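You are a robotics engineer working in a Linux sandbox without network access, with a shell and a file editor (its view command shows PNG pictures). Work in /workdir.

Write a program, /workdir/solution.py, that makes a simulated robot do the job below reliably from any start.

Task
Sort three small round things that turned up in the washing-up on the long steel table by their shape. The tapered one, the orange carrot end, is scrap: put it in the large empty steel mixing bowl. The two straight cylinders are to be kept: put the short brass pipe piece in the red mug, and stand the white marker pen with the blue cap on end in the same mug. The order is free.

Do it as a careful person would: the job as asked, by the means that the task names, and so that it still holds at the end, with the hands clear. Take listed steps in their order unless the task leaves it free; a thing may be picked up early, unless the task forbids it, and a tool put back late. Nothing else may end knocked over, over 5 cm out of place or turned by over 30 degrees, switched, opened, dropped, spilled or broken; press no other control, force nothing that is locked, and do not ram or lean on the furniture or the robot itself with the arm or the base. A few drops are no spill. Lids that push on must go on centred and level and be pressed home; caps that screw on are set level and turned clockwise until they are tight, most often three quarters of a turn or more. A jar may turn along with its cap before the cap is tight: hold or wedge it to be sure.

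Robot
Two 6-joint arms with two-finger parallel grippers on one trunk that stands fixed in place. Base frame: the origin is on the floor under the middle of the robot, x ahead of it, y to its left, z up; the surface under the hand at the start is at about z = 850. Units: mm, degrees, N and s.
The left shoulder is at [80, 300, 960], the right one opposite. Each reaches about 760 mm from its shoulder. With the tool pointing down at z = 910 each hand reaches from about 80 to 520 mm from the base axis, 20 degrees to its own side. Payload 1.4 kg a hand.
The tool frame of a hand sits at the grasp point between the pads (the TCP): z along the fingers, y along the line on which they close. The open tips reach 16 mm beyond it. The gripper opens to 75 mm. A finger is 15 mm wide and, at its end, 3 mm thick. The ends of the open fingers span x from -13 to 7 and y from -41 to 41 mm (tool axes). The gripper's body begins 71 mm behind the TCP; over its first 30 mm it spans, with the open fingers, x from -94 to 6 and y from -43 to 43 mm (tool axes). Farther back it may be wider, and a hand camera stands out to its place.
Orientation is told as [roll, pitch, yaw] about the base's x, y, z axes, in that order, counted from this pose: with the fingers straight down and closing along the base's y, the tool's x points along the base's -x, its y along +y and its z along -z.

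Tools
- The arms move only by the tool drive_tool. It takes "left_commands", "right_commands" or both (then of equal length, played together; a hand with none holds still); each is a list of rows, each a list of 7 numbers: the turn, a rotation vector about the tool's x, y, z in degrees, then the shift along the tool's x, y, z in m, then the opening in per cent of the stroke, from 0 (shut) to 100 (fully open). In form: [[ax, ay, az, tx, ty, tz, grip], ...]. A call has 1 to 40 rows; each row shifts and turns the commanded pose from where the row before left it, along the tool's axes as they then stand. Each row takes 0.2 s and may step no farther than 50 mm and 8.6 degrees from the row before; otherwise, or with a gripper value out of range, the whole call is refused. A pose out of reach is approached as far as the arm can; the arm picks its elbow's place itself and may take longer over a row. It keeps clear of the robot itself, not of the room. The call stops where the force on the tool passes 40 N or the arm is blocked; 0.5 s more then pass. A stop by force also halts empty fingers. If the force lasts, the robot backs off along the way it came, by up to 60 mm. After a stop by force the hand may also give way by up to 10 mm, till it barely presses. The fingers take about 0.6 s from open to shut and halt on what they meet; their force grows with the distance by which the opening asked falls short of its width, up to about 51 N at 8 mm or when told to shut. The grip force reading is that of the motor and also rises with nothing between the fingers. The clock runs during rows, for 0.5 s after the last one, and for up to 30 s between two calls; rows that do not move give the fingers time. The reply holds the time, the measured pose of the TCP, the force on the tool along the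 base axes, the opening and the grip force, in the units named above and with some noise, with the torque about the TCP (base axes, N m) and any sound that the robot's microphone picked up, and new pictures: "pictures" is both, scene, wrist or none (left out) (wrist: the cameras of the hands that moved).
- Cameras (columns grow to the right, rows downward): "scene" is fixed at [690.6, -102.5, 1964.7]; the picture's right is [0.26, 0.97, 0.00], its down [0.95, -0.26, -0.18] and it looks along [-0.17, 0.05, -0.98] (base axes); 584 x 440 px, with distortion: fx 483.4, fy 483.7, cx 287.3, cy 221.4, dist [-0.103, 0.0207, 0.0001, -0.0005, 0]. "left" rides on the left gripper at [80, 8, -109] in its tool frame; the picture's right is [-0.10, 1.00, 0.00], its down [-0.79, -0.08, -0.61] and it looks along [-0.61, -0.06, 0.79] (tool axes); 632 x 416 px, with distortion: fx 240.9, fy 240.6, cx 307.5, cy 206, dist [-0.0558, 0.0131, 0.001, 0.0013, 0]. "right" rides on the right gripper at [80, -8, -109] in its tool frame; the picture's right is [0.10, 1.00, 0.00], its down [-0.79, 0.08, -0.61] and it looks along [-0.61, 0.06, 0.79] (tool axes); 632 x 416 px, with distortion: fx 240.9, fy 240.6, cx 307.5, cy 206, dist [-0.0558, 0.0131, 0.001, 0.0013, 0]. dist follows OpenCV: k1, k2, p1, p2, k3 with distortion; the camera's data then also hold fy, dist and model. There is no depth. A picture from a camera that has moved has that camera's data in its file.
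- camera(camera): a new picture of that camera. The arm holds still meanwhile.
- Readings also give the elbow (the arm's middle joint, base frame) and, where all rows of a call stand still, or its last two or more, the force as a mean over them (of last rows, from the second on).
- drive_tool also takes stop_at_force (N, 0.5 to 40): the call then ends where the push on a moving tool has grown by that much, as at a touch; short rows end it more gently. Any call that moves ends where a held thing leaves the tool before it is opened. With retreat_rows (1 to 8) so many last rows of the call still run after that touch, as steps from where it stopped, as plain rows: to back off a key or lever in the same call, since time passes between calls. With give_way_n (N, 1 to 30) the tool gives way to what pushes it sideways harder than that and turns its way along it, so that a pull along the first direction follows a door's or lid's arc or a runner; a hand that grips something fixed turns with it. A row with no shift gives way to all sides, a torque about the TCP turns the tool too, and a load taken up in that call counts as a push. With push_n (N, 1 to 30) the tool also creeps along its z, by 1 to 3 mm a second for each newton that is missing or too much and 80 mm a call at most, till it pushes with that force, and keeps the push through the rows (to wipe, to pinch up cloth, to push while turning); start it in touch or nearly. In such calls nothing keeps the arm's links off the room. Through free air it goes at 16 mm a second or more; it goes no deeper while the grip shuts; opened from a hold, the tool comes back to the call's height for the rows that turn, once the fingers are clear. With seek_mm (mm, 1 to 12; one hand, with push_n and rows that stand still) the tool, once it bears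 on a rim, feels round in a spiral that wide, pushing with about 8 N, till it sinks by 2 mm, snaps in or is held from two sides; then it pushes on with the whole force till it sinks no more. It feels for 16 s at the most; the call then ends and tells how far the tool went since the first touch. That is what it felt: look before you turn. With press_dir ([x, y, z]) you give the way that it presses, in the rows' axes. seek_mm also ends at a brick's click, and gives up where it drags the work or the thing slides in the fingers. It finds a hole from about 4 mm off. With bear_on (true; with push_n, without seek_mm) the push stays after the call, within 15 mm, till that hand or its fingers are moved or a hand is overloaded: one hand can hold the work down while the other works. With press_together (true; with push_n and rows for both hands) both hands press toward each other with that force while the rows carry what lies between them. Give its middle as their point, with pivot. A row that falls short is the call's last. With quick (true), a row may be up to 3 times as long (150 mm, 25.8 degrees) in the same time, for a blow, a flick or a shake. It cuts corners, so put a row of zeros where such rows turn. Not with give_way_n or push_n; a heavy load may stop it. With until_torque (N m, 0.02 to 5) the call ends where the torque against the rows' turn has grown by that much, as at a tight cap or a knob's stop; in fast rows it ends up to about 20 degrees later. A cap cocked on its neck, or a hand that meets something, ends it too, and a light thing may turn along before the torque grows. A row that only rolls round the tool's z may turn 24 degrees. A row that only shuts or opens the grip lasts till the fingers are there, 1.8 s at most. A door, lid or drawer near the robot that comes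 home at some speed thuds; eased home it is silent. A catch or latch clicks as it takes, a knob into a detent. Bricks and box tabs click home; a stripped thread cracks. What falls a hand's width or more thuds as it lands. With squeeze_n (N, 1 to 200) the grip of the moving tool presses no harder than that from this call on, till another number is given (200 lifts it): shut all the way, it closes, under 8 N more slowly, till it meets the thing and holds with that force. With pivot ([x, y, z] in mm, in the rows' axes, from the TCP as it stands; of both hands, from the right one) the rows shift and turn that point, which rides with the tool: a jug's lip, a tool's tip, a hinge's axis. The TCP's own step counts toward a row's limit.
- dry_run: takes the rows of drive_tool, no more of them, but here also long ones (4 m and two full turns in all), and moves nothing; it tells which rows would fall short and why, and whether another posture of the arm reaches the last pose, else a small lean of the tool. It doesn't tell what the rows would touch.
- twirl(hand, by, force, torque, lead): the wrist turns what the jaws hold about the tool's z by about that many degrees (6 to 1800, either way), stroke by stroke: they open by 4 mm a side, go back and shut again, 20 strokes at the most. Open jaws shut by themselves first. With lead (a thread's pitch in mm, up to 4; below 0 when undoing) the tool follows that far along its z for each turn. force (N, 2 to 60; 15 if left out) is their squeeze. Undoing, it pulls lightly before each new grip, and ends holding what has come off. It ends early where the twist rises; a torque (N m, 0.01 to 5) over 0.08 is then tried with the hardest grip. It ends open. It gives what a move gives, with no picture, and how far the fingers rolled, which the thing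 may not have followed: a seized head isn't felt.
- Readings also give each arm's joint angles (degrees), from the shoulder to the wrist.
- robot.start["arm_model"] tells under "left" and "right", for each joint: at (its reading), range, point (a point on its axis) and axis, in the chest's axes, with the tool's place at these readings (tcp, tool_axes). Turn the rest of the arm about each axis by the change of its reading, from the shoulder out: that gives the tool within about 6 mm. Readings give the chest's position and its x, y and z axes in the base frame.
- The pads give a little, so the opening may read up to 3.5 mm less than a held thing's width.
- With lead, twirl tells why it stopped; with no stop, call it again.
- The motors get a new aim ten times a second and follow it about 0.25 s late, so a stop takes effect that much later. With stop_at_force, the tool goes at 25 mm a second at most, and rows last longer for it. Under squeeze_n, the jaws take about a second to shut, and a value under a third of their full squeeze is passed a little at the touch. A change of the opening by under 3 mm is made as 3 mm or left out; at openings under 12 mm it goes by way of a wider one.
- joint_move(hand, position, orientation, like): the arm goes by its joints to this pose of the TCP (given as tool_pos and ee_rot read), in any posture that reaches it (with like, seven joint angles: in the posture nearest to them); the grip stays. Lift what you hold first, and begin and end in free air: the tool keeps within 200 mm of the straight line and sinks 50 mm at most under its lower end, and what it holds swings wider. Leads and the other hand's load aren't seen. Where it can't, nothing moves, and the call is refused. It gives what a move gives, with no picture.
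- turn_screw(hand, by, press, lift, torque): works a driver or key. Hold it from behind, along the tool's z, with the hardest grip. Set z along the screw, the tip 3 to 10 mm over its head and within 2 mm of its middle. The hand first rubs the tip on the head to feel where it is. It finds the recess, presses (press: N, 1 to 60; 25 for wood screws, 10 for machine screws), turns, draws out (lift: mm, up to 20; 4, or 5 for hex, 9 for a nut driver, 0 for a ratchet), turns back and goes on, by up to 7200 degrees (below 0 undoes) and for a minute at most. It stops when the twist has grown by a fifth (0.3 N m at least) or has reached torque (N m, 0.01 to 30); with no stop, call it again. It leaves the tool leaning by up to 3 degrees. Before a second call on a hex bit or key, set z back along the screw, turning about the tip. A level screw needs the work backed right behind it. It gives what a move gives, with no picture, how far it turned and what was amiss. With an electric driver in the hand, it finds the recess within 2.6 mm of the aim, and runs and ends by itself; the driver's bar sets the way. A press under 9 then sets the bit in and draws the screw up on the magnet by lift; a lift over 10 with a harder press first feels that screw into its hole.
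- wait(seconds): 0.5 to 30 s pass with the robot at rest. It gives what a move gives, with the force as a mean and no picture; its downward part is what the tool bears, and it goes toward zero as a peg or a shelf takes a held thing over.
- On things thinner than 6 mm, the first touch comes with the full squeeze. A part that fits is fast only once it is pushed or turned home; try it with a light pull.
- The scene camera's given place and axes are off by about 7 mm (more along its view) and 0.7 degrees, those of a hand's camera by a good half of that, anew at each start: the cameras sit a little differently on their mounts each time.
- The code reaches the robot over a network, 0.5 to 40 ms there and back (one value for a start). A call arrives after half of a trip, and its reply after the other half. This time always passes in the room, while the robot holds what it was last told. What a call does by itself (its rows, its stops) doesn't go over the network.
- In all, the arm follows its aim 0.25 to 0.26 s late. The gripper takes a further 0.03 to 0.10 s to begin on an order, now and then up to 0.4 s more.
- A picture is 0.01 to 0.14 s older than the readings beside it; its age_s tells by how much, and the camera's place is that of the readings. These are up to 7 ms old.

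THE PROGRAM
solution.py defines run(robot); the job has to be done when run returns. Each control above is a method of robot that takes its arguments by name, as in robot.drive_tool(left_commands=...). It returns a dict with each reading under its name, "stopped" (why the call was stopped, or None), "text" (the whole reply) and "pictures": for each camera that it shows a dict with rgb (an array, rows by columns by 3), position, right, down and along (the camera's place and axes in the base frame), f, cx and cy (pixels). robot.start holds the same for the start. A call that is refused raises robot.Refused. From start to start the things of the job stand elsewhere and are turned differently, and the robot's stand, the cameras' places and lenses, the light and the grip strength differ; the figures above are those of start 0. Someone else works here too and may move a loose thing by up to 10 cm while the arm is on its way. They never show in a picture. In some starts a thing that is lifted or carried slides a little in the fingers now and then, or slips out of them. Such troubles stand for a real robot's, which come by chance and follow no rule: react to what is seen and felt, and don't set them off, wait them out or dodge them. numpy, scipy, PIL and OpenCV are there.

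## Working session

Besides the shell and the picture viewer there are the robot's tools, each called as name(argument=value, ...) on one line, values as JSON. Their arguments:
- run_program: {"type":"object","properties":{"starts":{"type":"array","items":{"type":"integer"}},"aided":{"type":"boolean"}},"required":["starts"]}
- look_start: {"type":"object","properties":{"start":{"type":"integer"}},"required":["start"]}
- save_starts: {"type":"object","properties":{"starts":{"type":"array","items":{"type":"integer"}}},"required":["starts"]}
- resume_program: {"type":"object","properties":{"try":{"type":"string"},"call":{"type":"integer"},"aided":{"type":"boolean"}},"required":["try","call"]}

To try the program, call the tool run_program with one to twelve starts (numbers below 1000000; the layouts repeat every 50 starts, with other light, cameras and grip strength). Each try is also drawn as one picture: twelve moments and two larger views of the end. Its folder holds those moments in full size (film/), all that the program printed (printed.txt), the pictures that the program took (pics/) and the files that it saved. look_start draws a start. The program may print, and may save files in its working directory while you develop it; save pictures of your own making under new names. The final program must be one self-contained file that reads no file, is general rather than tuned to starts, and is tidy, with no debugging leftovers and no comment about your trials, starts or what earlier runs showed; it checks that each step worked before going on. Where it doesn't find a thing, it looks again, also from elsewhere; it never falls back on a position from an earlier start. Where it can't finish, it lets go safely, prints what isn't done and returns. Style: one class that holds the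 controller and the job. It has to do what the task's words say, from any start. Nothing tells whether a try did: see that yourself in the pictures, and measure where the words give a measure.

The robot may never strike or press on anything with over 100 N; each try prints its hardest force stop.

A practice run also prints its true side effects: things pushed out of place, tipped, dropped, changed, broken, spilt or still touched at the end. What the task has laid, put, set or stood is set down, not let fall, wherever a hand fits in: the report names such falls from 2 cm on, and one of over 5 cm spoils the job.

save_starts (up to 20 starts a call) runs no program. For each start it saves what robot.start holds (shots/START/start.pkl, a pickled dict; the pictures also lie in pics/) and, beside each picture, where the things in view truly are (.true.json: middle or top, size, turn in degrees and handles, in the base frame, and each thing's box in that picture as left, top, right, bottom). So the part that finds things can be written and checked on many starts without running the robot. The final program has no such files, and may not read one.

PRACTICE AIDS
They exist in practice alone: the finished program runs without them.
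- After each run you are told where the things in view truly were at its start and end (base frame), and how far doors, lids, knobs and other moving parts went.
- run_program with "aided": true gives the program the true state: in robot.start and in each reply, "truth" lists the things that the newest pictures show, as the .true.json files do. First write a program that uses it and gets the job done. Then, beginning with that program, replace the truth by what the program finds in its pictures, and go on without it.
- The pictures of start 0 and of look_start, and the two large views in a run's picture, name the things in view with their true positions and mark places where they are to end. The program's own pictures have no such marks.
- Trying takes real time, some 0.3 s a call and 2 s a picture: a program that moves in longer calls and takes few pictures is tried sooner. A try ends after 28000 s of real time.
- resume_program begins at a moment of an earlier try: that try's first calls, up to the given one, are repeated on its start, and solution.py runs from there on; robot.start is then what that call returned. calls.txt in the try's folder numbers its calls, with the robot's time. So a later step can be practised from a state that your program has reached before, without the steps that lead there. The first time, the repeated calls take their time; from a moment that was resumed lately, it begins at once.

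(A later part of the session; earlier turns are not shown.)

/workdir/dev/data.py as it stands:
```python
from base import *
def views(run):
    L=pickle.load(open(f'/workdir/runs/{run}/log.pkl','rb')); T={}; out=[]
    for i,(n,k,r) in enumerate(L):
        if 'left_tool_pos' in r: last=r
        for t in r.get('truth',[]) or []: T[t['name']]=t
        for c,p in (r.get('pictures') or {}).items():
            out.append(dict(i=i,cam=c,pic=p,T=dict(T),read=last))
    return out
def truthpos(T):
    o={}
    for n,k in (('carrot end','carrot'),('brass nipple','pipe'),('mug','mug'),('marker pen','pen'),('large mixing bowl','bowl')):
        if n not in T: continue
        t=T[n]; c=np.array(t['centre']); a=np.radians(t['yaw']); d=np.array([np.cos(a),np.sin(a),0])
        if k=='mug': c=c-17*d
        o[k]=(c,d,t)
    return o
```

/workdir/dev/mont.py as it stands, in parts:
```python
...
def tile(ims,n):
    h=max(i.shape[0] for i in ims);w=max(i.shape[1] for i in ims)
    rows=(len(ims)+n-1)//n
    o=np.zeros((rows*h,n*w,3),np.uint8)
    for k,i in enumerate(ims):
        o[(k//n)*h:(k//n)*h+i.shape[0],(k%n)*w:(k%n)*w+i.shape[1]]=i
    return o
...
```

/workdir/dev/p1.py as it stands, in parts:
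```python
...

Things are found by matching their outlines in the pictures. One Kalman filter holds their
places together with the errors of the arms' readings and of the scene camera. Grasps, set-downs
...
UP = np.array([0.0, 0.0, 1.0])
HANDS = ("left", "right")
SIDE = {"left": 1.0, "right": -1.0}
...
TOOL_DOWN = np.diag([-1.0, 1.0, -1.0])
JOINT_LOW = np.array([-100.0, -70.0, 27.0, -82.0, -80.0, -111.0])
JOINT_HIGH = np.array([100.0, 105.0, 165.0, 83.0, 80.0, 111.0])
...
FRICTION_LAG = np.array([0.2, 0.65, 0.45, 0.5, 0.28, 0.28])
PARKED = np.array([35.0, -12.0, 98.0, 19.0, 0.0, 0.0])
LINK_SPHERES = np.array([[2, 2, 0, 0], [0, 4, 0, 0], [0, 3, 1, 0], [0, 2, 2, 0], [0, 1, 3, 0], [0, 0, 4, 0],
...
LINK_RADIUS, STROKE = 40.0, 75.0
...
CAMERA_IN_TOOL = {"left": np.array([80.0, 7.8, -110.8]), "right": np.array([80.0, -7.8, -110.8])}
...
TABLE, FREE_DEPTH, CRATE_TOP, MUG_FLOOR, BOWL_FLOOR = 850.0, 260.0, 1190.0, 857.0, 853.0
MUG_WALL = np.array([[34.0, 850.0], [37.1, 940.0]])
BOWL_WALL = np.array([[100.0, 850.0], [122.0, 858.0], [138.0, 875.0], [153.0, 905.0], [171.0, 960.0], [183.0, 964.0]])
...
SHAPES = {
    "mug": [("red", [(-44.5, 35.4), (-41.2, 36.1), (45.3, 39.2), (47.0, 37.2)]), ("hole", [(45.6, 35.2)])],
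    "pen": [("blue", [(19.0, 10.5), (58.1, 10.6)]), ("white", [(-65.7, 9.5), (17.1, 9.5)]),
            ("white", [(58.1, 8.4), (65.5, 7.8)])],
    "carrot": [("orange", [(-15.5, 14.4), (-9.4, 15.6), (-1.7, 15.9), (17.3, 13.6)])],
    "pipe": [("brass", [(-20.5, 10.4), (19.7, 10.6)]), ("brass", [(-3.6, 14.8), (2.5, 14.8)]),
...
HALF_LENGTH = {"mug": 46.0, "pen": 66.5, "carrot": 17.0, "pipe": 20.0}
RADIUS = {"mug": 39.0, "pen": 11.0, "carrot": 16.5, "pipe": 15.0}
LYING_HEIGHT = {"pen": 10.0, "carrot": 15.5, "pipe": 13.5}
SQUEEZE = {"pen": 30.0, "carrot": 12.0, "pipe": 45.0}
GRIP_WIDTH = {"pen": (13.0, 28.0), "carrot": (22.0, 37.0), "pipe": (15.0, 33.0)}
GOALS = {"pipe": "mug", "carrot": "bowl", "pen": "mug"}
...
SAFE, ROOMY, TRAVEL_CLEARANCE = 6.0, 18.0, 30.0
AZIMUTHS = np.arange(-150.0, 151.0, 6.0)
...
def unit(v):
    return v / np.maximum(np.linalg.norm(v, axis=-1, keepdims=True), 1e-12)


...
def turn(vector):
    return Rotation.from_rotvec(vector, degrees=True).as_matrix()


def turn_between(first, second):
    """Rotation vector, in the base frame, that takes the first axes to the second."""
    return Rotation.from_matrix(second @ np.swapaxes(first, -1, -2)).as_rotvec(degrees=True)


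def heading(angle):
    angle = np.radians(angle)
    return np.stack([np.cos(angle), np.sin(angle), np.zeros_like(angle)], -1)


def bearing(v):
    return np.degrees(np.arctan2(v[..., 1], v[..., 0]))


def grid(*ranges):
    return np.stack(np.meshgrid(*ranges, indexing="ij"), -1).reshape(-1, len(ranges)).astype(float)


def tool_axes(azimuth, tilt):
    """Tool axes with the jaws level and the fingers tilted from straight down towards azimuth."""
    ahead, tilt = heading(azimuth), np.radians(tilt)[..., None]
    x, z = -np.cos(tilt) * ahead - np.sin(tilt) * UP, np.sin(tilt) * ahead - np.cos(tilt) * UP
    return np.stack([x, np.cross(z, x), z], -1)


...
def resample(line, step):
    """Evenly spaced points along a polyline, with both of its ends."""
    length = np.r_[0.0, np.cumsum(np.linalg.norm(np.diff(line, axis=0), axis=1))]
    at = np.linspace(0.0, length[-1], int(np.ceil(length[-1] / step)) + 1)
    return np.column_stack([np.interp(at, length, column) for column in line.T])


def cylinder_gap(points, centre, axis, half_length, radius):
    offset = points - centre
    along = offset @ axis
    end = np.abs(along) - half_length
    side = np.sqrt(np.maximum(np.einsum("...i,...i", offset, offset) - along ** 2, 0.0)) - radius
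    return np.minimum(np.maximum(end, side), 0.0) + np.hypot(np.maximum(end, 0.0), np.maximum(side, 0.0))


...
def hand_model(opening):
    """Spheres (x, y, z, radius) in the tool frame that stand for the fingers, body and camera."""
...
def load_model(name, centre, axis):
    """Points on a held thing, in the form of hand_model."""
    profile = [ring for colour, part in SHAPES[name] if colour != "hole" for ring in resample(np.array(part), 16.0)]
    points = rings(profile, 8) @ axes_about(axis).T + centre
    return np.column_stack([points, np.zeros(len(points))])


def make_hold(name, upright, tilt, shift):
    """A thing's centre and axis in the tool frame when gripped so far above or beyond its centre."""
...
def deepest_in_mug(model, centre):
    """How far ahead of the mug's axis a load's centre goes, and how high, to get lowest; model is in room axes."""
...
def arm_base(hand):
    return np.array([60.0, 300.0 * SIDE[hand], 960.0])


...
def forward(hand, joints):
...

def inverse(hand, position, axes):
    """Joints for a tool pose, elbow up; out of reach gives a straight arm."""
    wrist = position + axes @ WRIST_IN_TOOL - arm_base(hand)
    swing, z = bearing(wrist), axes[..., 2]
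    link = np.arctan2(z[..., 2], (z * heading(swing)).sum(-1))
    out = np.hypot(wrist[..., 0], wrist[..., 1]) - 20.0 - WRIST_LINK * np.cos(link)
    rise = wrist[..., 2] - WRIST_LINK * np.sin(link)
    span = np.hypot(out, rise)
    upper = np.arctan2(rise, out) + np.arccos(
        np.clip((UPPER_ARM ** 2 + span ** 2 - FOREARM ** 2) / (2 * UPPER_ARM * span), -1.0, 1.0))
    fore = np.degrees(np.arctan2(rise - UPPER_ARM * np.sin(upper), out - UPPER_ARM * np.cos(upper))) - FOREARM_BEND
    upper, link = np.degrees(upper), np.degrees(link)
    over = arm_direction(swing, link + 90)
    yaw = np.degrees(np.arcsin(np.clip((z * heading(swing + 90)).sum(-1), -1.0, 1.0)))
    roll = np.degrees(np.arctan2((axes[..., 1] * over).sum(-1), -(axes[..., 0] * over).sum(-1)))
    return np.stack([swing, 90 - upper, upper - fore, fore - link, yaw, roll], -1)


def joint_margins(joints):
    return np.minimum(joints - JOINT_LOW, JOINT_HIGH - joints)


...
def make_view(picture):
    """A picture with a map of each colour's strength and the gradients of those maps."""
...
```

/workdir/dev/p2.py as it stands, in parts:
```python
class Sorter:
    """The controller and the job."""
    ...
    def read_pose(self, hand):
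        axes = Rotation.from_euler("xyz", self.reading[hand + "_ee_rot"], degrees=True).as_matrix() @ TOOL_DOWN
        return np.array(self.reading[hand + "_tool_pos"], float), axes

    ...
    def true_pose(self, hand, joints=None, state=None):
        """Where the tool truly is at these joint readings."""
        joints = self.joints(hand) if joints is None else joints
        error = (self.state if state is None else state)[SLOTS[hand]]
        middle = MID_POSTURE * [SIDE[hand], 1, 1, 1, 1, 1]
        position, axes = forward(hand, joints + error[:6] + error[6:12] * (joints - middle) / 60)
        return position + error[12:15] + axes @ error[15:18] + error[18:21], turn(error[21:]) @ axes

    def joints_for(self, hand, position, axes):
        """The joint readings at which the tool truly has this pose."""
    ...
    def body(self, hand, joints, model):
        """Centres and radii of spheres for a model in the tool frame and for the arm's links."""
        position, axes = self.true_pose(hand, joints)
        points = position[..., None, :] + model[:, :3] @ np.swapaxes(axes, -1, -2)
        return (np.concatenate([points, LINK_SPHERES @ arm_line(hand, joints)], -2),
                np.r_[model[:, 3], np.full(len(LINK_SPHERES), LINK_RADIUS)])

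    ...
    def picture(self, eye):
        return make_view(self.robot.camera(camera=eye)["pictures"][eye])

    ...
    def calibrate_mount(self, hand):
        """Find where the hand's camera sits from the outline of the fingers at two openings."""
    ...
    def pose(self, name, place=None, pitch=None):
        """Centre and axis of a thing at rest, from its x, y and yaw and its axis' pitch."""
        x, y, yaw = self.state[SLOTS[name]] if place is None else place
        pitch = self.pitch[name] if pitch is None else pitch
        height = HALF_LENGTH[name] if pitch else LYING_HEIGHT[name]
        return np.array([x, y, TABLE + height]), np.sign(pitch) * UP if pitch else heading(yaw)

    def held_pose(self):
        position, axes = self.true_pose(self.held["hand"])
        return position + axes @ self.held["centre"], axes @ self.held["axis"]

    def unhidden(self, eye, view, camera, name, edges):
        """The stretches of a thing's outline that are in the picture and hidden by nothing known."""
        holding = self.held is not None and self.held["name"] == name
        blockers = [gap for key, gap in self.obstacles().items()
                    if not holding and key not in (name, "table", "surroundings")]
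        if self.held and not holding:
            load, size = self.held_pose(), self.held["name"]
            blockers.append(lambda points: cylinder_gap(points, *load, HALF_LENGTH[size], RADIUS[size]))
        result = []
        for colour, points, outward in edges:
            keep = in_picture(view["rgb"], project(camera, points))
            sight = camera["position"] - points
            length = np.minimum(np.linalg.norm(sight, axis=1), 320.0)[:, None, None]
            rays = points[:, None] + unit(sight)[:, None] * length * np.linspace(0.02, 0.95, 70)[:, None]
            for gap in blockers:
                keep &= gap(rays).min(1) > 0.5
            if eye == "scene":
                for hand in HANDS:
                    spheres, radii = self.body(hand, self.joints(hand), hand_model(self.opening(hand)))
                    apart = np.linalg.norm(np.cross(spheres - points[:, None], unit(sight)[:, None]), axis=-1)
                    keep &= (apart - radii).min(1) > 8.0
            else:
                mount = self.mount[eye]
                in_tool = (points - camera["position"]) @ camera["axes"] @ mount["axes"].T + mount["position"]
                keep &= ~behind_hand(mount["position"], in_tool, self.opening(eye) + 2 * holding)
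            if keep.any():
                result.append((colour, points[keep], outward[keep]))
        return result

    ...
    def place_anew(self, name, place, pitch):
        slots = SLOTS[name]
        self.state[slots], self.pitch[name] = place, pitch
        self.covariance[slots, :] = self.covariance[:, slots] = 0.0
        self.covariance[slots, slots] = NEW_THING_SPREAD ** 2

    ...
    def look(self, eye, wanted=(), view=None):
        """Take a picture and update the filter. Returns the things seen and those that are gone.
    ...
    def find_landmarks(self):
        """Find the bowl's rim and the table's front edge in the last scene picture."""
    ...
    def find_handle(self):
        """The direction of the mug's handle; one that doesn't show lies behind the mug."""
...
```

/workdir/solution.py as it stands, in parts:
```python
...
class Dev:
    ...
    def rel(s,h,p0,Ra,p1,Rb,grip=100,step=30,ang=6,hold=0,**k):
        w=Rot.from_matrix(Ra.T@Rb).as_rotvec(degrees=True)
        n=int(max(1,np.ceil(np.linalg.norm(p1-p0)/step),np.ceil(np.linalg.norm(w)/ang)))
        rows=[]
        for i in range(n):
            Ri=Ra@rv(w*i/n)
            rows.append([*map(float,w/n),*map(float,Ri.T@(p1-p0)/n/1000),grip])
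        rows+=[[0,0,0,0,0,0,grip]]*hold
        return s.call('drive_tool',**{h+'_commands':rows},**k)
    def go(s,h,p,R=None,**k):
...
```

```bash
cd /workdir/dev && sed -i 's/PARKED = np.array(\[35.0, -12.0, 98.0, 19.0, 0.0, 0.0\])/PARKED = np.array([35.0, -24.0, 115.5, 13.5, 0.0, 0.0])/' p1.py && cat > p3.py <<'E'

    # ------------------------------------------------------------ planning

    def obstacles(self):
        """Distance functions of the room and of what stands in it."""
        def surroundings(points):
            x, y = points[..., 0] - self.front, points[..., 1]
            return np.minimum(FREE_DEPTH - 8.0 - x, np.maximum(-50.0 - x, np.minimum(550.0 - y, y - self.bowl[1] + 190)))

        def cylinder(centre, axis, half_length, radius):
            return lambda points: cylinder_gap(points, centre, axis, half_length, radius)

        gaps = {"table": lambda points: points[..., 2] - TABLE, "surroundings": surroundings,
                "bowl": partial(wall_gap, middle=self.bowl, profile=BOWL_WALL)}
        gaps.update({name: cylinder(*self.pose(name), HALF_LENGTH[name], RADIUS[name]) for name in self.pitch})
        if "mug" in self.pitch:
            middle = self.pose("mug")[0]
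            gaps["mug"] = partial(wall_gap, middle=middle, profile=MUG_WALL)
            gaps["handle"] = cylinder(middle + 57.0 * heading(self.handle) + 3.0 * UP, UP, 33.0, 17.0)
            if "pen" in self.in_mug:
                offset, axis = self.in_mug["pen"]
                gaps["pen"] = cylinder(middle + offset, axis, HALF_LENGTH["pen"] + 6, RADIUS["pen"] + 6)
        return gaps

    def clearance(self, hand, joints, model, load, skip=(), close=()):
        """The least gap round a hand and its load at each row of joint readings.

        Gaps to obstacles that the fingers have to come close to count threefold. The load may then all but touch.
        """
        points, radii = self.body(hand, joints, np.vstack([load, model]))
        least = np.full(joints.shape[:-1], np.inf)
        for key, distance in self.obstacles().items():
            if key not in skip:
                gaps = distance(points) - radii
                own, loaded = gaps[..., len(load):], gaps[..., :len(load)].min(-1, initial=np.inf)
                if key in close:
                    own = own * np.where(radii[len(load):] > 0, 1.0, 3.0)
                if close:
                    loaded = np.inf if key == "table" else SAFE + 2 * loaded
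                least = np.minimum(least, np.minimum(own.min(-1), loaded))
        return least

    def rate(self, joints, clearance):
        """How good poses are, from their clearance and from how near the joints come to their limits."""
        margins = joint_margins(joints)
        score = np.minimum(clearance, ROOMY) - 0.4 * np.maximum(14.0 - margins, 0.0).sum(-1)
        return np.where((margins.min(-1) > 0) & (clearance >= SAFE - min(self.setbacks, 4)), score, -np.inf)

    def choose(self, hand, positions, axes, costs, approaches, **shapes):
        """The best of these tool poses together with its straight way in, or None if none will do."""
        joints = self.joints_for(hand, positions, axes)
        costs = costs + min(self.setbacks, 4) * self.random.normal(size=len(positions))
        rough = self.rate(joints, ROOMY) - costs
        order = np.argsort(-rough)[:min(np.isfinite(rough).sum(), 150)]
        if not len(order):
            return None
        scores = self.rate(joints[order], self.clearance(hand, joints[order], **shapes)) - costs[order]
        best = np.argsort(-scores)[:min(np.isfinite(scores).sum(), 8)]
        if not len(best):
            return None
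        order, ways = order[best], approaches(axes[order[best]])
        line = positions[order, None, None] + ways[:, :, None] * np.linspace(0.2, 1.0, 5)[:, None]
        joints = self.joints_for(hand, line, np.broadcast_to(axes[order, None, None], line.shape + (3,)))
        along = self.rate(joints, self.clearance(hand, joints, **shapes)) - costs[order, None, None]
        total = 0.5 * (np.minimum(along.min(-1), scores[best, None]) + scores[best, None]) - 0.3 * np.arange(len(ways[0]))
        first, second = np.unravel_index(np.argmax(total), total.shape)
        if np.isfinite(total[first, second]):
            return {"score": total[first, second], "hand": hand, "position": positions[order[first]],
                    "axes": axes[order[first]], "way": ways[first, second]}
        return None

    def plan_set_down(self, hand, name, centre, axis, goal):
        """Where to let go of a thing held like this: in the mug, in the bowl, or at a place on the table."""
        spot = goal if isinstance(goal, tuple) else None
        axis = axis * np.sign(axis @ centre + 1e-9)
        load = load_model(name, centre, axis)
        model = hand_model(2 * LYING_HEIGHT[name] + (0.0 if name == "pipe" else 10.0))
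        if spot:
            middle, floor, tilts = np.array(spot[:2]), TABLE, np.arange(-24.0, 71.0, 2.0)
        elif goal == "bowl":
            middle, floor, tilts = self.bowl, BOWL_FLOOR, np.arange(-24.0, 71.0, 8.0)
        else:
            middle, floor, tilts = self.pose("mug")[0][:2], MUG_FLOOR, np.arange(-24.0, 91.0, 4.0)
        options = []
        for tilt in tilts:
            axes = tool_axes(0.0, tilt)
            lean = np.degrees(np.arccos(min(abs(axes[2] @ axis), 1.0)))
            lift = (floor - (load[:, :3] @ axes[2]).min()) * UP - axes @ centre * [1, 1, 0]
            if spot and abs(lean - (0.0 if spot[3] else 90.0)) < (4.0 if spot[3] else 6.0):
                options.append((tilt, lift, abs(lean - (0.0 if spot[3] else 90.0))))
            elif goal == "bowl":
                options += [(tilt, lift + offset, 0.15 * min(lean, 90 - lean) + 0.05 * np.linalg.norm(offset))
                            for offset in grid([-50, 0, 50], [0], [0])]
            elif goal == "mug" and name == "pen" and lean <= 21 and axes[2] @ centre < -25:
                options += [(tilt, lift + (offset - HALF_LENGTH[name] * axes @ axis) * [1, 1, 0], 0.15 * lean)
                            for offset in 19.0 * heading(np.arange(0.0, 360.0, 45.0))]
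            elif goal == "mug" and name == "pipe" and tilt % 8 == 0:
                shape = np.vstack([load, model])
                ahead, _, fall = deepest_in_mug(np.column_stack([shape[:, :3] @ axes.T, shape[:, 3]]), axes @ centre)
                lift[2] = MUG_FLOOR - (shape[:, :3] @ axes[2]).min()
                fall += lift[2] + (load[:, :3] @ axes[2]).min() - MUG_FLOOR
                if fall < 46:
                    options.append((tilt, lift + [ahead, 0.0, fall], 0.6 * fall + 0.3 * min(lean, 30.0)))
        if not options:
            return None
        azimuths = AZIMUTHS if not spot or spot[3] else spot[2] + grid([0, 180], [-8, 0, 8]).sum(1)
        index, azimuths = grid(np.arange(len(options)), azimuths).T
        tilts, offsets, costs = (np.array(column)[index.astype(int)] for column in zip(*options))
        positions = np.r_[middle, 0.0] + (turn(azimuths[:, None] * UP) @ offsets[..., None])[..., 0]
        axes = tool_axes(azimuths, tilts)
        if goal == "mug" and "pipe" in self.in_mug:
            pipe = middle + self.in_mug["pipe"][0][:2]
            for share in (1.0, 0.6):
                near = positions + axes @ (centre + share * HALF_LENGTH[name] * axis)
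                costs = costs + 0.6 * np.maximum(32.0 - np.linalg.norm(near[:, :2] - pipe, axis=1), 0.0)

        def approaches(axes):
            if name == "pen" and goal == "mug":
                return -105.0 * (axes @ axis)[:, None]
            return 70.0 * unit(UP - np.array([0.0, 0.4, 1.0])[:, None] * axes[:, None, :, 2])

        plan = self.choose(hand, positions, axes, costs, approaches, model=model, load=load, skip=(name,),
                           close=("table", "mug") if goal == "mug" else ("table",))
        return plan and dict(plan, anchor="mug" if goal == "mug" else None)

    def plan_grasp(self, hand, name, goal, pose=None, worth=None):
        """The best grasp of a thing with which it can also be set down at the goal."""
        middle, axis = pose or self.pose(name)
        upright = abs(axis[2]) > 0.5
        worth = worth or self.worth(hand, name, goal)
        if upright:
            shifts, spreads = [HALF_LENGTH[name] - 4.5 if name == "pipe" else 3.0], [(AZIMUTHS, 0.0, 26.0)]
        else:
            shifts = {"pen": [44.0, -44.0] if goal == "mug" else [0.0, -25.0, -50.0], "pipe": [0.0, 13.0, -13.0],
                      "carrot": [0.0]}[name]
            spreads = [(bearing(axis) + grid([0, 180], skews).sum(1), np.abs(np.tile(skews, 2)), room)
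                       for skews, room in (([-10, 0, 10], 24.0), ([-40, -30, -20, 20, 30, 40], 46.0))]

        def approaches(axes):
            return 65.0 * unit(np.array([0.5, 1.0, 0.0, 9.0])[:, None] * UP - axes[:, None, :, 2])

        plans = []
        for tilt, shift in grid(np.arange(-24.0, 67.0, 6.0), shifts):
            centre, held_axis = make_hold(name, upright, tilt, shift)
            for azimuths, skews, room in spreads:
                axes, opening = tool_axes(azimuths, np.full(len(azimuths), tilt)), min(2 * RADIUS[name] - 4 + room, STROKE)
                positions = middle - axes @ centre
                if not upright:
                    positions += shift * (np.sign(heading(azimuths) @ axis)[:, None] * axis - heading(azimuths))
                plan = self.choose(hand, positions, axes, 0.2 * skews + 0.04 * abs(tilt), approaches,
                                   model=hand_model(opening), load=load_model(name, centre, held_axis), skip=(name,),
                                   close=("table",))
                if plan:
                    plans.append(dict(plan, anchor=name, goal=goal, opening=opening, hold=(centre, held_axis),
                                      score=plan["score"] + worth(upright, tilt, shift)))
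        return max((plan for plan in plans if np.isfinite(plan["score"])), key=lambda plan: plan["score"], default=None)

    def worth(self, hand, name, goal):
        """A function that tells how well the thing can be set down at the goal from a given kind of hold."""
        @cache
        def score(upright, tilt, shift):
            plan = self.plan_set_down(hand, name, *make_hold(name, upright, tilt, shift), goal)
            return plan["score"] if plan else -np.inf
        return score

    def free_spots(self, hand, name, upright):
        """Places (x, y, yaw, pitch) on the table with room for a thing, the handiest for this hand first."""
        spots = grid(self.front + np.array([35.0, 55.0, 80.0, 110.0]), np.arange(-150.0, 451.0, 25.0),
                     [0.0] if upright else np.arange(-90.0, 90.0, 22.5), [90.0 if upright else 0.0])
        shape = load_model(name, np.zeros(3), UP if upright else heading(0.0))[:, :3]
        centres = np.column_stack([spots[:, :2], np.full(len(spots), TABLE - shape[:, 2].min())])
        points = centres[:, None] + shape @ np.swapaxes(turn(spots[:, 2:3] * UP), 1, 2)
        room = np.min([gap(points).min(1) for key, gap in self.obstacles().items() if key not in (name, "table")], 0)
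        inland = points[..., 0].min(1) - self.front
        costs = (np.linalg.norm(centres - arm_base(hand), axis=1) - 2.0 * np.minimum(room, 70.0)
                 - 2.0 * np.minimum(inland, 25.0) + 10 * min(self.setbacks, 4) * self.random.normal(size=len(spots)))
        outside = np.linalg.norm(spots[:, :2] - self.bowl, axis=1) > BOWL_WALL[-1, 0]
        return [tuple(spots[i]) for i in np.argsort(costs) if room[i] > 15 and inland[i] > -5 and outside[i]]

    def plan_direct(self, name):
        plans = [self.plan_grasp(hand, name, GOALS[name]) for hand in HANDS]
        return max(filter(None, plans), key=lambda plan: plan["score"], default=None)

    def plan_relay(self, name):
        """A grasp for moving a thing to a place on the table from where it can be taken to its goal."""
        goal, upright = GOALS[name], bool(self.pitch[name])
        target = np.r_[self.bowl, TABLE] if goal == "bowl" else self.pose("mug")[0]
        plans = []
        for last in sorted(HANDS, key=lambda hand: np.linalg.norm(target - arm_base(hand))):
            worth = self.worth(last, name, goal)
            for spot in self.free_spots(last, name, upright)[:40]:
                if np.linalg.norm(spot[:2] - self.pose(name)[0][:2]) < 25:
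                    continue
                onward = self.plan_grasp(last, name, goal, self.pose(name, spot[:3]), worth)
                for hand in HANDS if onward else ():
                    plan = self.plan_grasp(hand, name, spot)
                    if plan:
                        plans.append(dict(plan, score=plan["score"] + onward["score"]))
                if len(plans) >= 4:
                    break
            if plans:
                break
        return max(plans, key=lambda plan: plan["score"], default=None)

    def plan_route(self, hand, goal):
        """Joint readings along a way to the goal's that keeps clear and carries a load low over the table."""
        start, model, load = self.joints(hand), hand_model(self.opening(hand)), self.load(hand)
        ends = np.array([start, goal])
        positions, axes = self.true_pose(hand, ends)
        count = 70
        shares = np.column_stack([self.random.uniform(0.0, 0.45, count), self.random.uniform(0.55, 1.0, count)])
        vias = start + shares[..., None] * (goal - start)
        places, turned = self.true_pose(hand, vias)
        size = np.linspace(0.0, 1.0, count)[:, None, None]
        places = places + size * self.random.uniform([-90, -60, -10], [30, 60, 190], (count, 2, 3))
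        turned = turned @ turn((size * self.random.uniform(-10, 50, (count, 2, 1)) * [0, -1, 0]).reshape(-1, 3)
                               ).reshape(count, 2, 3, 3)
        vias = np.clip(self.joints_for(hand, places, turned), JOINT_LOW, JOINT_HIGH)
        routes = [np.vstack([start, pair, goal]) for pair in vias]
        lines = [resample(route, 1.0) for route in routes]
        lengths = np.array([len(line) for line in lines])
        steps = int(np.clip(np.median(lengths) / 3, 8, 45))
        samples = np.array([line[np.linspace(0, len(line) - 1, steps).astype(int)] for line in lines])
        places = self.true_pose(hand, samples)[0]
        from_ends = np.linalg.norm(places[:, :, None] - positions, axis=-1)
        wanted = np.minimum((self.clearance(hand, ends, model, load) - 2 + 0.3 * from_ends).min(-1), TRAVEL_CLEARANCE)
        clearance = self.clearance(hand, samples, model, load)
        lack = np.maximum(wanted - clearance, 0.0).max(1)
        costs = 15 * lack + lengths + 0.2 * np.linalg.norm(np.diff(places, axis=1), axis=-1).sum(1)
        if len(load):
            costs += np.maximum(self.front + 30 - places[..., 0], 0.0).mean(1) + 0.3 * places[..., 2].max(1)
        best = np.argmin(costs)
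        if (clearance[best] < np.minimum(wanted[best], SAFE)).any():
            raise RuntimeError("no clear way for the " + hand + " arm")
        return np.vstack([resample(routes[best][i:i + 2], 2.0)[1:] for i in range(3)])

    def load(self, hand):
        if self.held and self.held["hand"] == hand:
            return load_model(self.held["name"], self.held["centre"], self.held["axis"])
        return np.zeros((0, 4))

    # ------------------------------------------------------------ moving

    def drive(self, hand, rows, **options):
        try:
            self.reading = self.robot.drive_tool(**{hand + "_commands": rows}, **options)
        except self.robot.Refused as refusal:
            self.command[hand] = self.read_pose(hand)
            raise RuntimeError(f"a move was refused: {refusal}") from None
        if self.reading["stopped"]:
            self.command[hand] = self.read_pose(hand)
            raise RuntimeError(f"a move was stopped: {self.reading['stopped']}")

    def set_opening(self, hand, opening, **options):
        self.grip[hand] = float(np.clip(100 * opening / STROKE, 0, 100))
        self.drive(hand, [[0.0] * 6 + [self.grip[hand]]] * 3, **options)

    def follow(self, hand, path):
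        """Drive through these joint readings, leading each joint by what its friction holds it back."""
        here, rising, lag, each = self.joints(hand), self.rising[hand], self.lag[hand], np.arange(6)
        start, (position, axes), rows = here, self.command[hand], []
        for joints in path:
            moving = np.abs(joints - here) > 0.04
            rising[moving], here = (joints > here)[moving], np.where(moving, joints, here)
            aim, aim_axes = forward(hand, joints + lag[rising, each])
            rotation = axes.T @ turn_between(axes, aim_axes)
            parts = int(max(np.linalg.norm(aim - position) / 30, np.linalg.norm(rotation) / 6)) + 1
            rows += [[*(rotation / parts).tolist(),
                      *((axes @ turn(rotation * part / parts)).T @ (aim - position) / parts / 1000).tolist(),
                      self.grip[hand]] for part in range(parts)]
            position, axes = aim, aim_axes
        rows.append([0.0] * 6 + [self.grip[hand]])
        self.command[hand] = position, axes
        for first in range(0, len(rows), 40):
            self.drive(hand, rows[first:first + 40])
        lag[rising, each] += np.where(np.abs(here - start) > 0.04, 0.7 * (path[-1] - self.joints(hand)), 0.0)
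        middle = np.outer([-1, 1], FRICTION_LAG)
        self.lag[hand] = np.clip(lag, middle - 2 * FRICTION_LAG, middle + 2 * FRICTION_LAG)

    def glide(self, hand, position, axes, tolerance=None):
        """Move the tool straight to a pose in short stages; with a tolerance, correct it until it is there."""
        start, start_axes = self.true_pose(hand)
        rotation = turn_between(start_axes, axes)
        stages = int(max(np.linalg.norm(position - start) / 22, np.linalg.norm(rotation) / 10)) + 1
        for stage in range(1, stages + (6 if tolerance else 1)):
            share = min(stage / stages, 1.0)
            aim = start + share * (position - start)
            joints = np.clip(self.joints_for(hand, aim, turn(share * rotation) @ start_axes),
                             JOINT_LOW - [3, 3, 8, 3, 3, 3], JOINT_HIGH + 3)
            self.follow(hand, np.linspace(self.joints(hand), joints, 4)[1:])
            miss = np.linalg.norm(self.true_pose(hand)[0] - aim)
            if tolerance and miss > 13:
                raise RuntimeError("the " + hand + " hand is held up")
            if tolerance and share == 1 and miss < tolerance:
                return
        if tolerance and miss > tolerance + 4:
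            raise RuntimeError("the " + hand + " hand does not get to its place")

    def travel(self, hand, joints):
        self.withdraw(hand)
        if np.abs(joints - self.joints(hand)).max() > 2:
            self.follow(hand, self.plan_route(hand, np.clip(joints, JOINT_LOW - 3, JOINT_HIGH + 3)))

    def withdraw(self, hand):
        if hand in self.way_out:
            self.glide(hand, *self.way_out.pop(hand))

    def park(self, hand):
        """Take the arm aside. A joint move there also sets the commanded pose to a known one."""
        joints = PARKED * [SIDE[hand], 1, 1, 1, 1, 1]
        if np.abs(joints - self.joints(hand)).max() > 3:
            self.travel(hand, joints)
            position, axes = forward(hand, joints)
            angles = Rotation.from_matrix(axes @ TOOL_DOWN).as_euler("xyz", degrees=True)
            self.reading = self.robot.joint_move(hand=hand, position=position.tolist(), orientation=angles.tolist())
            self.command[hand] = position, axes

    # ------------------------------------------------------------ the job

    def survey(self):
        """Park the arms and look over the table."""
        for hand in HANDS:
            self.park(hand)
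        self.scene = self.picture("scene")
        self.find_landmarks()
        self.forget(self.look("scene", [name for name in SHAPES if name not in self.in_mug], self.scene)[1])
        if "mug" in self.pitch:
            self.find_handle()

    def forget(self, names):
        for name in names:
            self.pitch.pop(name, None)

    def look_closer(self, hand, names):
        """Look at the table with a hand's camera from high above."""
        known = [self.pose(name)[0] for name in names if name in self.pitch and not self.is_done(name)]
        target = np.mean(known, 0) if len(known) == len(names) else np.array(
            [self.front + 90, self.random.uniform(-50, 350) if hand == "left" else -30.0, TABLE])
        back, height, tilt, aside = grid(np.arange(110, 271, 40), [1030, 1060], [15, 25, 35], [-20, 0, 20]).T
        azimuth = bearing(target - arm_base(hand)) + aside
        positions = target * [1, 1, 0] - back[:, None] * heading(azimuth) + height[:, None] * UP
        joints = self.joints_for(hand, positions, tool_axes(azimuth, tilt))
        clearance = self.clearance(hand, joints, hand_model(STROKE), self.load(hand)) - TRAVEL_CLEARANCE
        costs = 0.03 * (back + height) + 0.1 * (tilt + abs(aside)) + 2 * self.setbacks * self.random.normal(size=len(back))
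        self.set_opening(hand, STROKE)
        self.travel(hand, joints[np.argmax(self.rate(joints, clearance) - costs)])
        self.look(hand, names)

    def is_done(self, name):
        if GOALS[name] == "mug":
            return name in self.in_mug
        return name in self.pitch and np.linalg.norm(self.pose(name)[0][:2] - self.bowl) < BOWL_WALL[3, 0]

    def snapshot(self):
        """Points that move when a thing on the table or in the hand moves."""
        poses = {name: self.pose(name) for name in self.pitch}
        if self.held:
            poses["held"] = (2 * self.held["centre"], 2 * self.held["axis"])
        return {name: centre + np.outer([-30, 30], axis) for name, (centre, axis) in poses.items()}

    def approach(self, plan):
        """Go in to a planned pose in stages, looking at each. False if the plan has to be made anew."""
        hand, anchor, axes, before = plan["hand"], plan["anchor"], plan["axes"], self.snapshot()
        self.travel(hand, self.joints_for(hand, plan["position"] + plan["way"], axes))
        position = plan["position"]
        for share in (1.0, 0.4, 0.0):
            self.way_out[hand] = (position + plan["way"], axes)
            self.glide(hand, position + share * plan["way"], axes, 1.5 + 5 * share)
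            seen, gone = self.look(hand, [anchor] if anchor else [])
            self.check_hold()
            if anchor and anchor not in seen:
                seen, gone = self.look("scene", [anchor])
            if anchor in gone or (anchor and anchor not in seen and not self.held):
                raise RuntimeError(f"the {anchor} is not where it was")
            now = self.snapshot()
            if any(np.abs(now[name] - before.get(name, np.inf)).max() > 7 for name in now):
                if "mug" in self.pitch and np.abs(now["mug"] - before["mug"]).max() > 20:
                    self.scene = self.picture("scene")
                    self.find_handle()
                return False
            if anchor:
                position = plan["position"] + (now[anchor] - before[anchor]).mean(0)
        self.glide(hand, position, axes, 1.5)
        return True

    def check_hold(self):
        if self.held and self.opening(self.held["hand"]) < GRIP_WIDTH[self.held["name"]][0]:
            name, self.held = self.held["name"], None
            raise RuntimeError(f"the {name} is not in the fingers")

    def pick(self, plan):
        hand, name, goal = plan["hand"], plan["anchor"], plan["goal"]
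        for _ in range(5):
            self.withdraw(hand)
            self.set_opening(hand, plan["opening"])
            if self.approach(plan):
                break
            plan = self.plan_grasp(hand, name, goal)
            if not plan:
                raise RuntimeError(f"the {name} can't be taken where it is now")
        else:
            raise RuntimeError(f"the {name} doesn't stay in one place")
        self.set_opening(hand, 0.0, squeeze_n=SQUEEZE[name])
        centre, axis = plan["hold"]
        self.held = {"hand": hand, "name": name, "goal": goal, "centre": centre,
                     "axis": axis * np.sign(self.pose(name)[1] @ plan["axes"] @ axis)}
        self.forget([name])
        if self.opening(hand) > GRIP_WIDTH[name][1]:
            self.held = None
            raise RuntimeError(f"the fingers did not close on the {name}")
        self.check_hold()
        self.withdraw(hand)
        self.look(hand)
        self.check_hold()

    def put_down(self):
        """Set the held thing down at its goal or, failing that, on the table."""
        hand, name = self.held["hand"], self.held["name"]
        for _ in range(5):
            goals = [self.held["goal"]] + self.free_spots(hand, name, name != "pen")[:20]
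            for goal in goals:
                plan = self.plan_set_down(hand, name, self.held["centre"], self.held["axis"], goal)
                if plan:
                    break
            else:
                raise RuntimeError(f"no place for the {name}")
            if self.approach(plan):
                break
        else:
            raise RuntimeError(f"the {name} doesn't get to its place")
        (centre, axis), (position, axes) = self.held_pose(), self.true_pose(hand)
        self.set_opening(hand, self.opening(hand) + (7.0 if name == "pipe" and goal == "mug" else 16.0))
        self.held = None
        if goal == "mug":
            self.in_mug[name] = (centre - self.pose("mug")[0], axis)
            if name == "pen":
                self.way_out[hand] = (position - 70.0 * axes[:, 2] + 10.0 * UP, axes)
        else:
            self.place_anew(name, np.r_[centre[:2], bearing(axis)], 90 * np.round(axis[2]))
        self.withdraw(hand)
        self.look(hand)

    def next_plan(self):
        """A grasp for one of the things that are left. The pen goes in after the pipe piece."""
        names = [name for name in GOALS if name in self.pitch and not self.is_done(name)
                 and (GOALS[name] == "bowl" or "mug" in self.pitch)]
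        for planner in (self.plan_direct, self.plan_relay):
            for name in names:
                plan = None if name == "pen" and "pipe" in names else planner(name)
                if plan:
                    return plan
        raise RuntimeError("no way found to take what is left")

    def recover(self):
        """After a setback: open an empty hand and back it out."""
        for hand in HANDS:
            if self.held and self.opening(self.held["hand"]) < GRIP_WIDTH[self.held["name"]][0]:
                self.held = None
            if not self.grip[hand] and not (self.held and self.held["hand"] == hand):
                self.set_opening(hand, 30.0)
            self.withdraw(hand)

    def get_ready(self):
        self.scene = make_view(self.reading["pictures"]["scene"])
        self.find_landmarks()
        self.look("scene", SHAPES, self.scene)
        if "mug" in self.pitch:
            self.find_handle()
        for hand in HANDS:
            position, axes = self.true_pose(hand)
            self.glide(hand, position + 110.0 * UP, axes)
        self.survey()
        for hand in HANDS:
            self.calibrate_mount(hand)
        for hand, names in (("right", ["carrot", "mug"]), ("left", ["pipe", "mug"])):
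            self.look_closer(hand, names)
            self.park(hand)

    def work(self):
        self.get_ready()
        while self.setbacks < 12:
            try:
                self.recover()
                if not self.held:
                    self.survey()
                    if all(self.is_done(name) for name in GOALS):
                        return
                    self.pick(self.next_plan())
                self.put_down()
            except RuntimeError as setback:
                print("Setback:", setback)
                self.setbacks += 1


def run(robot):
    Sorter(robot).work()
E
cat > debug.py <<'E'


# ==== debug wrapper
import pickle, time, traceback, builtins
_out = []
def print(*a): _out.append(' '.join(map(str, a)))
np.set_printoptions(precision=1, suppress=True, linewidth=200)
_T = {}; _log = []
def _truth():
    o = {}
    for n, k in (('carrot end', 'carrot'), ('brass nipple', 'pipe'), ('mug', 'mug'), ('marker pen', 'pen')):
        if n in _T:
            t = _T[n]; c = np.array(t['centre'], float)
            o[k] = c - 17 * heading(float(t['yaw'])) if k == 'mug' else c
    return o
class _Rb:
    def __init__(s, r): s.r = r; s.start = r.start; s.Refused = r.Refused; s.n = 0; s.note('start', {}, r.start)
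    def note(s, name, k, r):
        _log.append((name, k, r))
        if r.get('pictures'): _T.clear()
        for t in r.get('truth') or []: _T[t['name']] = t
    def __getattr__(s, name):
        def f(**k):
            r = getattr(s.r, name)(**k); s.n += 1; s.note(name, k, r); return r
        return f
def _wrap(name, after):
    old = getattr(Sorter, name)
    def f(self, *a, **k):
        t = time.process_time(); n0 = self.robot.n
        if name == 'look':
            pre = pickle.dumps({key: v for key, v in self.__dict__.items() if key not in ('robot', 'scene', 'reading')})
        r = old(self, *a, **k)
        if name == 'look': _log.append(('look', dict(pre=pre, eye=a[0], wanted=list(a[1]) if len(a) > 1 else []), {}))
        after(self, r, a, k, time.process_time() - t, self.robot.n - n0); return r
    setattr(Sorter, name, f)
def _look(S, r, a, k, dt, n):
    T = _truth(); s = f"[{S.robot.n}] t={S.reading['time']:.0f} look {a[0]} gone={sorted(r[1])}"
    for m in sorted(r[0]): s += f" {m}{'' if S.pitch[m] or m=='pen' else '(LYING)'}" + (f"{(S.pose(m)[0]-T[m])[:2]}" if m in T else f"@{S.pose(m)[0][:2]}")
    if S.held:
        m = S.held['name']; s += f" | held c={S.held['centre']} ax={100*S.held['axis']} sup={S.held.get('support',0):.2f} op={S.opening(S.held['hand'])}" + (f" err={S.held_pose()[0]-T[m]} true={T[m]}" if m in T else '')
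    print(s + f" ({dt:.1f}s)")
def _desc(S, p):
    if not p: return 'None'
    z = p['axes'][:, 2]; y = p['axes'][:, 1]
    return f"{p['hand']} {p['anchor']}->{np.array(p['goal']) if 'goal' in p else ''} sc={p['score']:.1f} p={p['position']} az={bearing(y)-90:.0f} tilt={np.degrees(np.arctan2(z@heading(bearing(y)-90),-z[2])):.0f} way={p['way']} q={S.joints_for(p['hand'],p['position'],p['axes']).round()} op={p.get('opening')}"
_wrap('look', _look)
_wrap('next_plan', lambda S, r, a, k, dt, n: print(f"[{S.robot.n}] PLAN ({dt:.1f}s)"))
_wrap('glide', lambda S, r, a, k, dt, n: len(a) > 3 and print(f"    glide n={n} miss={S.true_pose(a[0])[0]-a[1]} rot={turn_between(a[2],S.true_pose(a[0])[1])} F={S.reading[a[0]+'_ft_force']}"))
_wrap('plan_route', lambda S, r, a, k, dt, n: print(f"    route {a[0]} n={len(r)} clear={S.clearance(a[0], r, hand_model(S.opening(a[0])), S.load(a[0]))[::max(1,len(r)//10)].round()} ({dt:.1f}s)"))
_wrap('calibrate_mount', lambda S, r, a, k, dt, n: print('mount', a[0], S.mount[a[0]]['position'] - CAMERA_IN_TOOL[a[0]]))
_wrap('set_opening', lambda S, r, a, k, dt, n: print(f"[{S.robot.n}] opening {a[0]} {a[1]:.0f} -> {S.opening(a[0])} f={S.reading[a[0]+'_gripper_force']}"))
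_old_approach = Sorter.approach
def _approach(S, plan):
    print(f"[{S.robot.n}] APPROACH", _desc(S, plan)); r = _old_approach(S, plan); print('  ->', r); return r
Sorter.approach = _approach
_run = run
def run(robot):
    try: _run(_Rb(robot))
    except Exception:
        print(traceback.format_exc()); builtins.print('EXC', traceback.format_exc()[-300:])
    builtins.print([l for l in _out if l.startswith('Setback') or l.startswith('Not')])
    open('out.txt', 'w').write('\n'.join(_out) + '\n'); pickle.dump(_log, open('log.pkl', 'wb'))
E
cat > build.sh <<'E'
#!/bin/bash
cd /workdir/dev; (cat p1.py; cat p2.py p3.py) > main.py
if [ "$1" = final ]; then cp main.py ../solution.py; else cat main.py debug.py > ../solution.py; fi
python3 -c "import ast;ast.parse(open('../solution.py').read())"; wc -l ../solution.py
E
chmod +x build.sh; tail -3 p1.py | cat -A | tail -3; ./build.sh
cat > tplan.py <<'E'
import pickle,json,os,time,sys,numpy as np
exec(open('main.py').read())
from data import truthpos
np.set_printoptions(precision=0,suppress=True,linewidth=200)
class Rb: pass
def desc(S,p):
    if not p: return 'None'
    z = p['axes'][:, 2]; y = p['axes'][:, 1]
    return f"{p['hand'][0]} sc={p['score']:.0f} az={bearing(y)-90:.0f} t={np.degrees(np.arctan2(z@heading(bearing(y)-90),-z[2])):.0f}"
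def setup(s):
    st=pickle.load(open(f'../shots/{s}/start.pkl','rb')); rb=Rb(); rb.start=st; S=Sorter(rb)
    T=truthpos({t['name']:t for c in ('scene','left') for t in json.load(open(f'../shots/{s}/pics/000_{c}.true.json'))['things']})
    S.bowl=T['bowl'][0][:2]; S.front=S.bowl[0]-108; S.handle=T['mug'][2]['yaw']
    for n in SHAPES: S.place_anew(n,np.r_[T[n][0][:2],T[n][2]['yaw']],0 if n=='pen' else 90)
    return S
def sim(S):
    line=''
    for _ in range(7):
        if all(S.is_done(n) for n in GOALS): break
        t0=time.time()
        try: p=S.next_plan()
        except RuntimeError: line+=' FAIL '+str([n for n in GOALS if not S.is_done(n)]); break
        n=p['anchor']; d=S.plan_set_down(p['hand'],n,*p['hold'],p['goal']); c=d['position']+d['axes']@p['hold'][0]; ax=d['axes']@p['hold'][1]
        line+=f" | {n}{'' if isinstance(p['goal'],str) else '>'+str(np.array(p['goal'][:3]))} {desc(S,p)} / {desc(S,d)[2:]}"+(f" fall={c[2]-877:.0f}" if n=='pipe' else '')+f" {time.time()-t0:.0f}s"
        if p['goal']=='mug': S.in_mug[n]=(c-S.pose('mug')[0],ax); S.forget([n])
        else: S.place_anew(n,np.r_[c[:2],bearing(ax)],90*np.round(ax[2]))
    return line
if __name__=='__main__':
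  for s in (list(map(int,sys.argv[1:])) or sorted(map(int,os.listdir('../shots')))):
    print(s,sim(setup(s)),flush=True)
E
OMP_NUM_THREADS=1 timeout 500 python3 tplan.py 0 1 2 3
```

```text
    return hidden$
$
$
1333 ../solution.py
0  | pipe l sc=5 az=-78 t=54 / sc=-10 az=-30 t=56 fall=36 1s | carrot r sc=31 az=-222 t=-24 / sc=16 az=-108 t=-24 0s | pen l sc=15 az=-246 t=-18 / sc=12 az=-12 t=68 0s
1  | pipe l sc=15 az=-60 t=36 / sc=-2 az=0 t=32 fall=20 1s | pen l sc=3 az=-250 t=-24 / sc=8 az=0 t=64 0s FAIL ['carrot']
2  | pipe l sc=11 az=-78 t=42 / sc=-5 az=-24 t=40 fall=24 1s | pen>[535. 250. -90.] l sc=40 az=-26 t=36 / sc=13 az=-82 t=34 10s | pen l sc=22 az=-262 t=-12 / sc=12 az=-30 t=76 1s FAIL ['carrot']
3  | pipe l sc=-0 az=-78 t=54 / sc=-16 az=-30 t=64 fall=43 1s | pen l sc=13 az=-133 t=-12 / sc=13 az=-30 t=72 0s FAIL ['carrot']
```

```bash
cd /workdir/dev && cat > t3.py <<'E'
from tplan import *
for s in map(int,sys.argv[1:]):
    S=setup(s); print(s,'bowl',S.bowl,{n:S.pose(n)[0][:2] for n in SHAPES},S.handle)
    S.forget(['pipe','pen'])
    for h in HANDS: print(h,desc(S,S.plan_grasp(h,'carrot','bowl',worth=lambda *a:0)))
    w=S.worth('right','carrot','bowl'); print([(t,round(w(True,float(t),3.))) if np.isfinite(w(True,float(t),3.)) else (t,None) for t in range(-24,67,12)])
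    sp=S.free_spots('right','carrot',True)
    for x in sp[:12]:
        print(np.array(x),desc(S,S.plan_grasp('right','carrot','bowl',S.pose('carrot',x[:3]),w)),desc(S,S.plan_grasp('left','carrot',x)))
E
python3 t3.py 1 2 3
```

```text
1 bowl [ 558. -225.] {'mug': array([579., 148.]), 'pen': array([582., 255.]), 'carrot': array([598.,  11.]), 'pipe': array([489.,  77.])} -104.0
left None
right None
[(-24, 15), (-12, 14), (0, 13), (12, 15), (24, 18), (36, 16), (48, 16), (60, 15)]
[485.   0.   0.  90.] r sc=29 az=-210 t=-24 None
[505.   0.   0.  90.] r sc=28 az=-210 t=-24 None
[485.  25.   0.  90.] r sc=35 az=12 t=24 None
[485. -25.   0.  90.] r sc=31 az=-216 t=-24 None
[530.   0.   0.  90.] None None
[505.  25.   0.  90.] r sc=32 az=18 t=24 None
[505. -25.   0.  90.] r sc=29 az=-216 t=-24 None
[485.  50.   0.  90.] r sc=35 az=36 t=24 None
[485. -50.   0.  90.] r sc=29 az=-222 t=-24 None
[560.   0.   0.  90.] None None
[530. -25.   0.  90.] None None
[485.  75.   0.  90.] r sc=33 az=12 t=30 None
2 bowl [ 608. -275.] {'mug': array([617.,  62.]), 'pen': array([586., 196.]), 'carrot': array([623., -43.]), 'pipe': array([510., 107.])} -17.0
left None
right None
[(-24, None), (-12, 11), (0, 13), (12, 14), (24, 16), (36, 14), (48, 16), (60, None)]
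[535. -50.   0.  90.] r sc=24 az=-42 t=48 None
[555. -50.   0.  90.] None None
[535. -25.   0.  90.] r sc=32 az=6 t=30 None
[535. -75.   0.  90.] None None
[580. -50.   0.  90.] None None
[555. -75.   0.  90.] None None
[555. -25.   0.  90.] r sc=29 az=0 t=48 None
[ 535. -100.    0.   90.] None None
[535.   0.   0.  90.] r sc=32 az=36 t=30 None
[610. -50.   0.  90.] None None
[580. -75.   0.  90.] None None
[580. -25.   0.  90.] r sc=26 az=0 t=48 None
3 bowl [ 608. -325.] {'mug': array([690.,  11.]), 'pen': array([582., 213.]), 'carrot': array([ 629., -103.]), 'pipe': array([537.,  74.])} 168.0
left None
right None
[(-24, None), (-12, 11), (0, 13), (12, 14), (24, 16), (36, 14), (48, 16), (60, None)]
[ 535. -100.    0.   90.] r sc=29 az=-48 t=48 None
[535. -75.   0.  90.] r sc=33 az=12 t=24 None
[ 555. -100.    0.   90.] r sc=21 az=-48 t=48 None
[555. -75.   0.  90.] r sc=31 az=12 t=24 None
[535. -50.   0.  90.] r sc=33 az=0 t=24 None
[555. -50.   0.  90.] r sc=33 az=36 t=24 None
[ 535. -125.    0.   90.] r sc=17 az=-222 t=-12 None
[535. -25.   0.  90.] r sc=33 az=30 t=24 None
[580. -75.   0.  90.] r sc=29 az=-36 t=48 None
[ 580. -100.    0.   90.] None None
[535.   0.   0.  90.] r sc=32 az=60 t=30 None
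[ 555. -125.    0.   90.] None None
```

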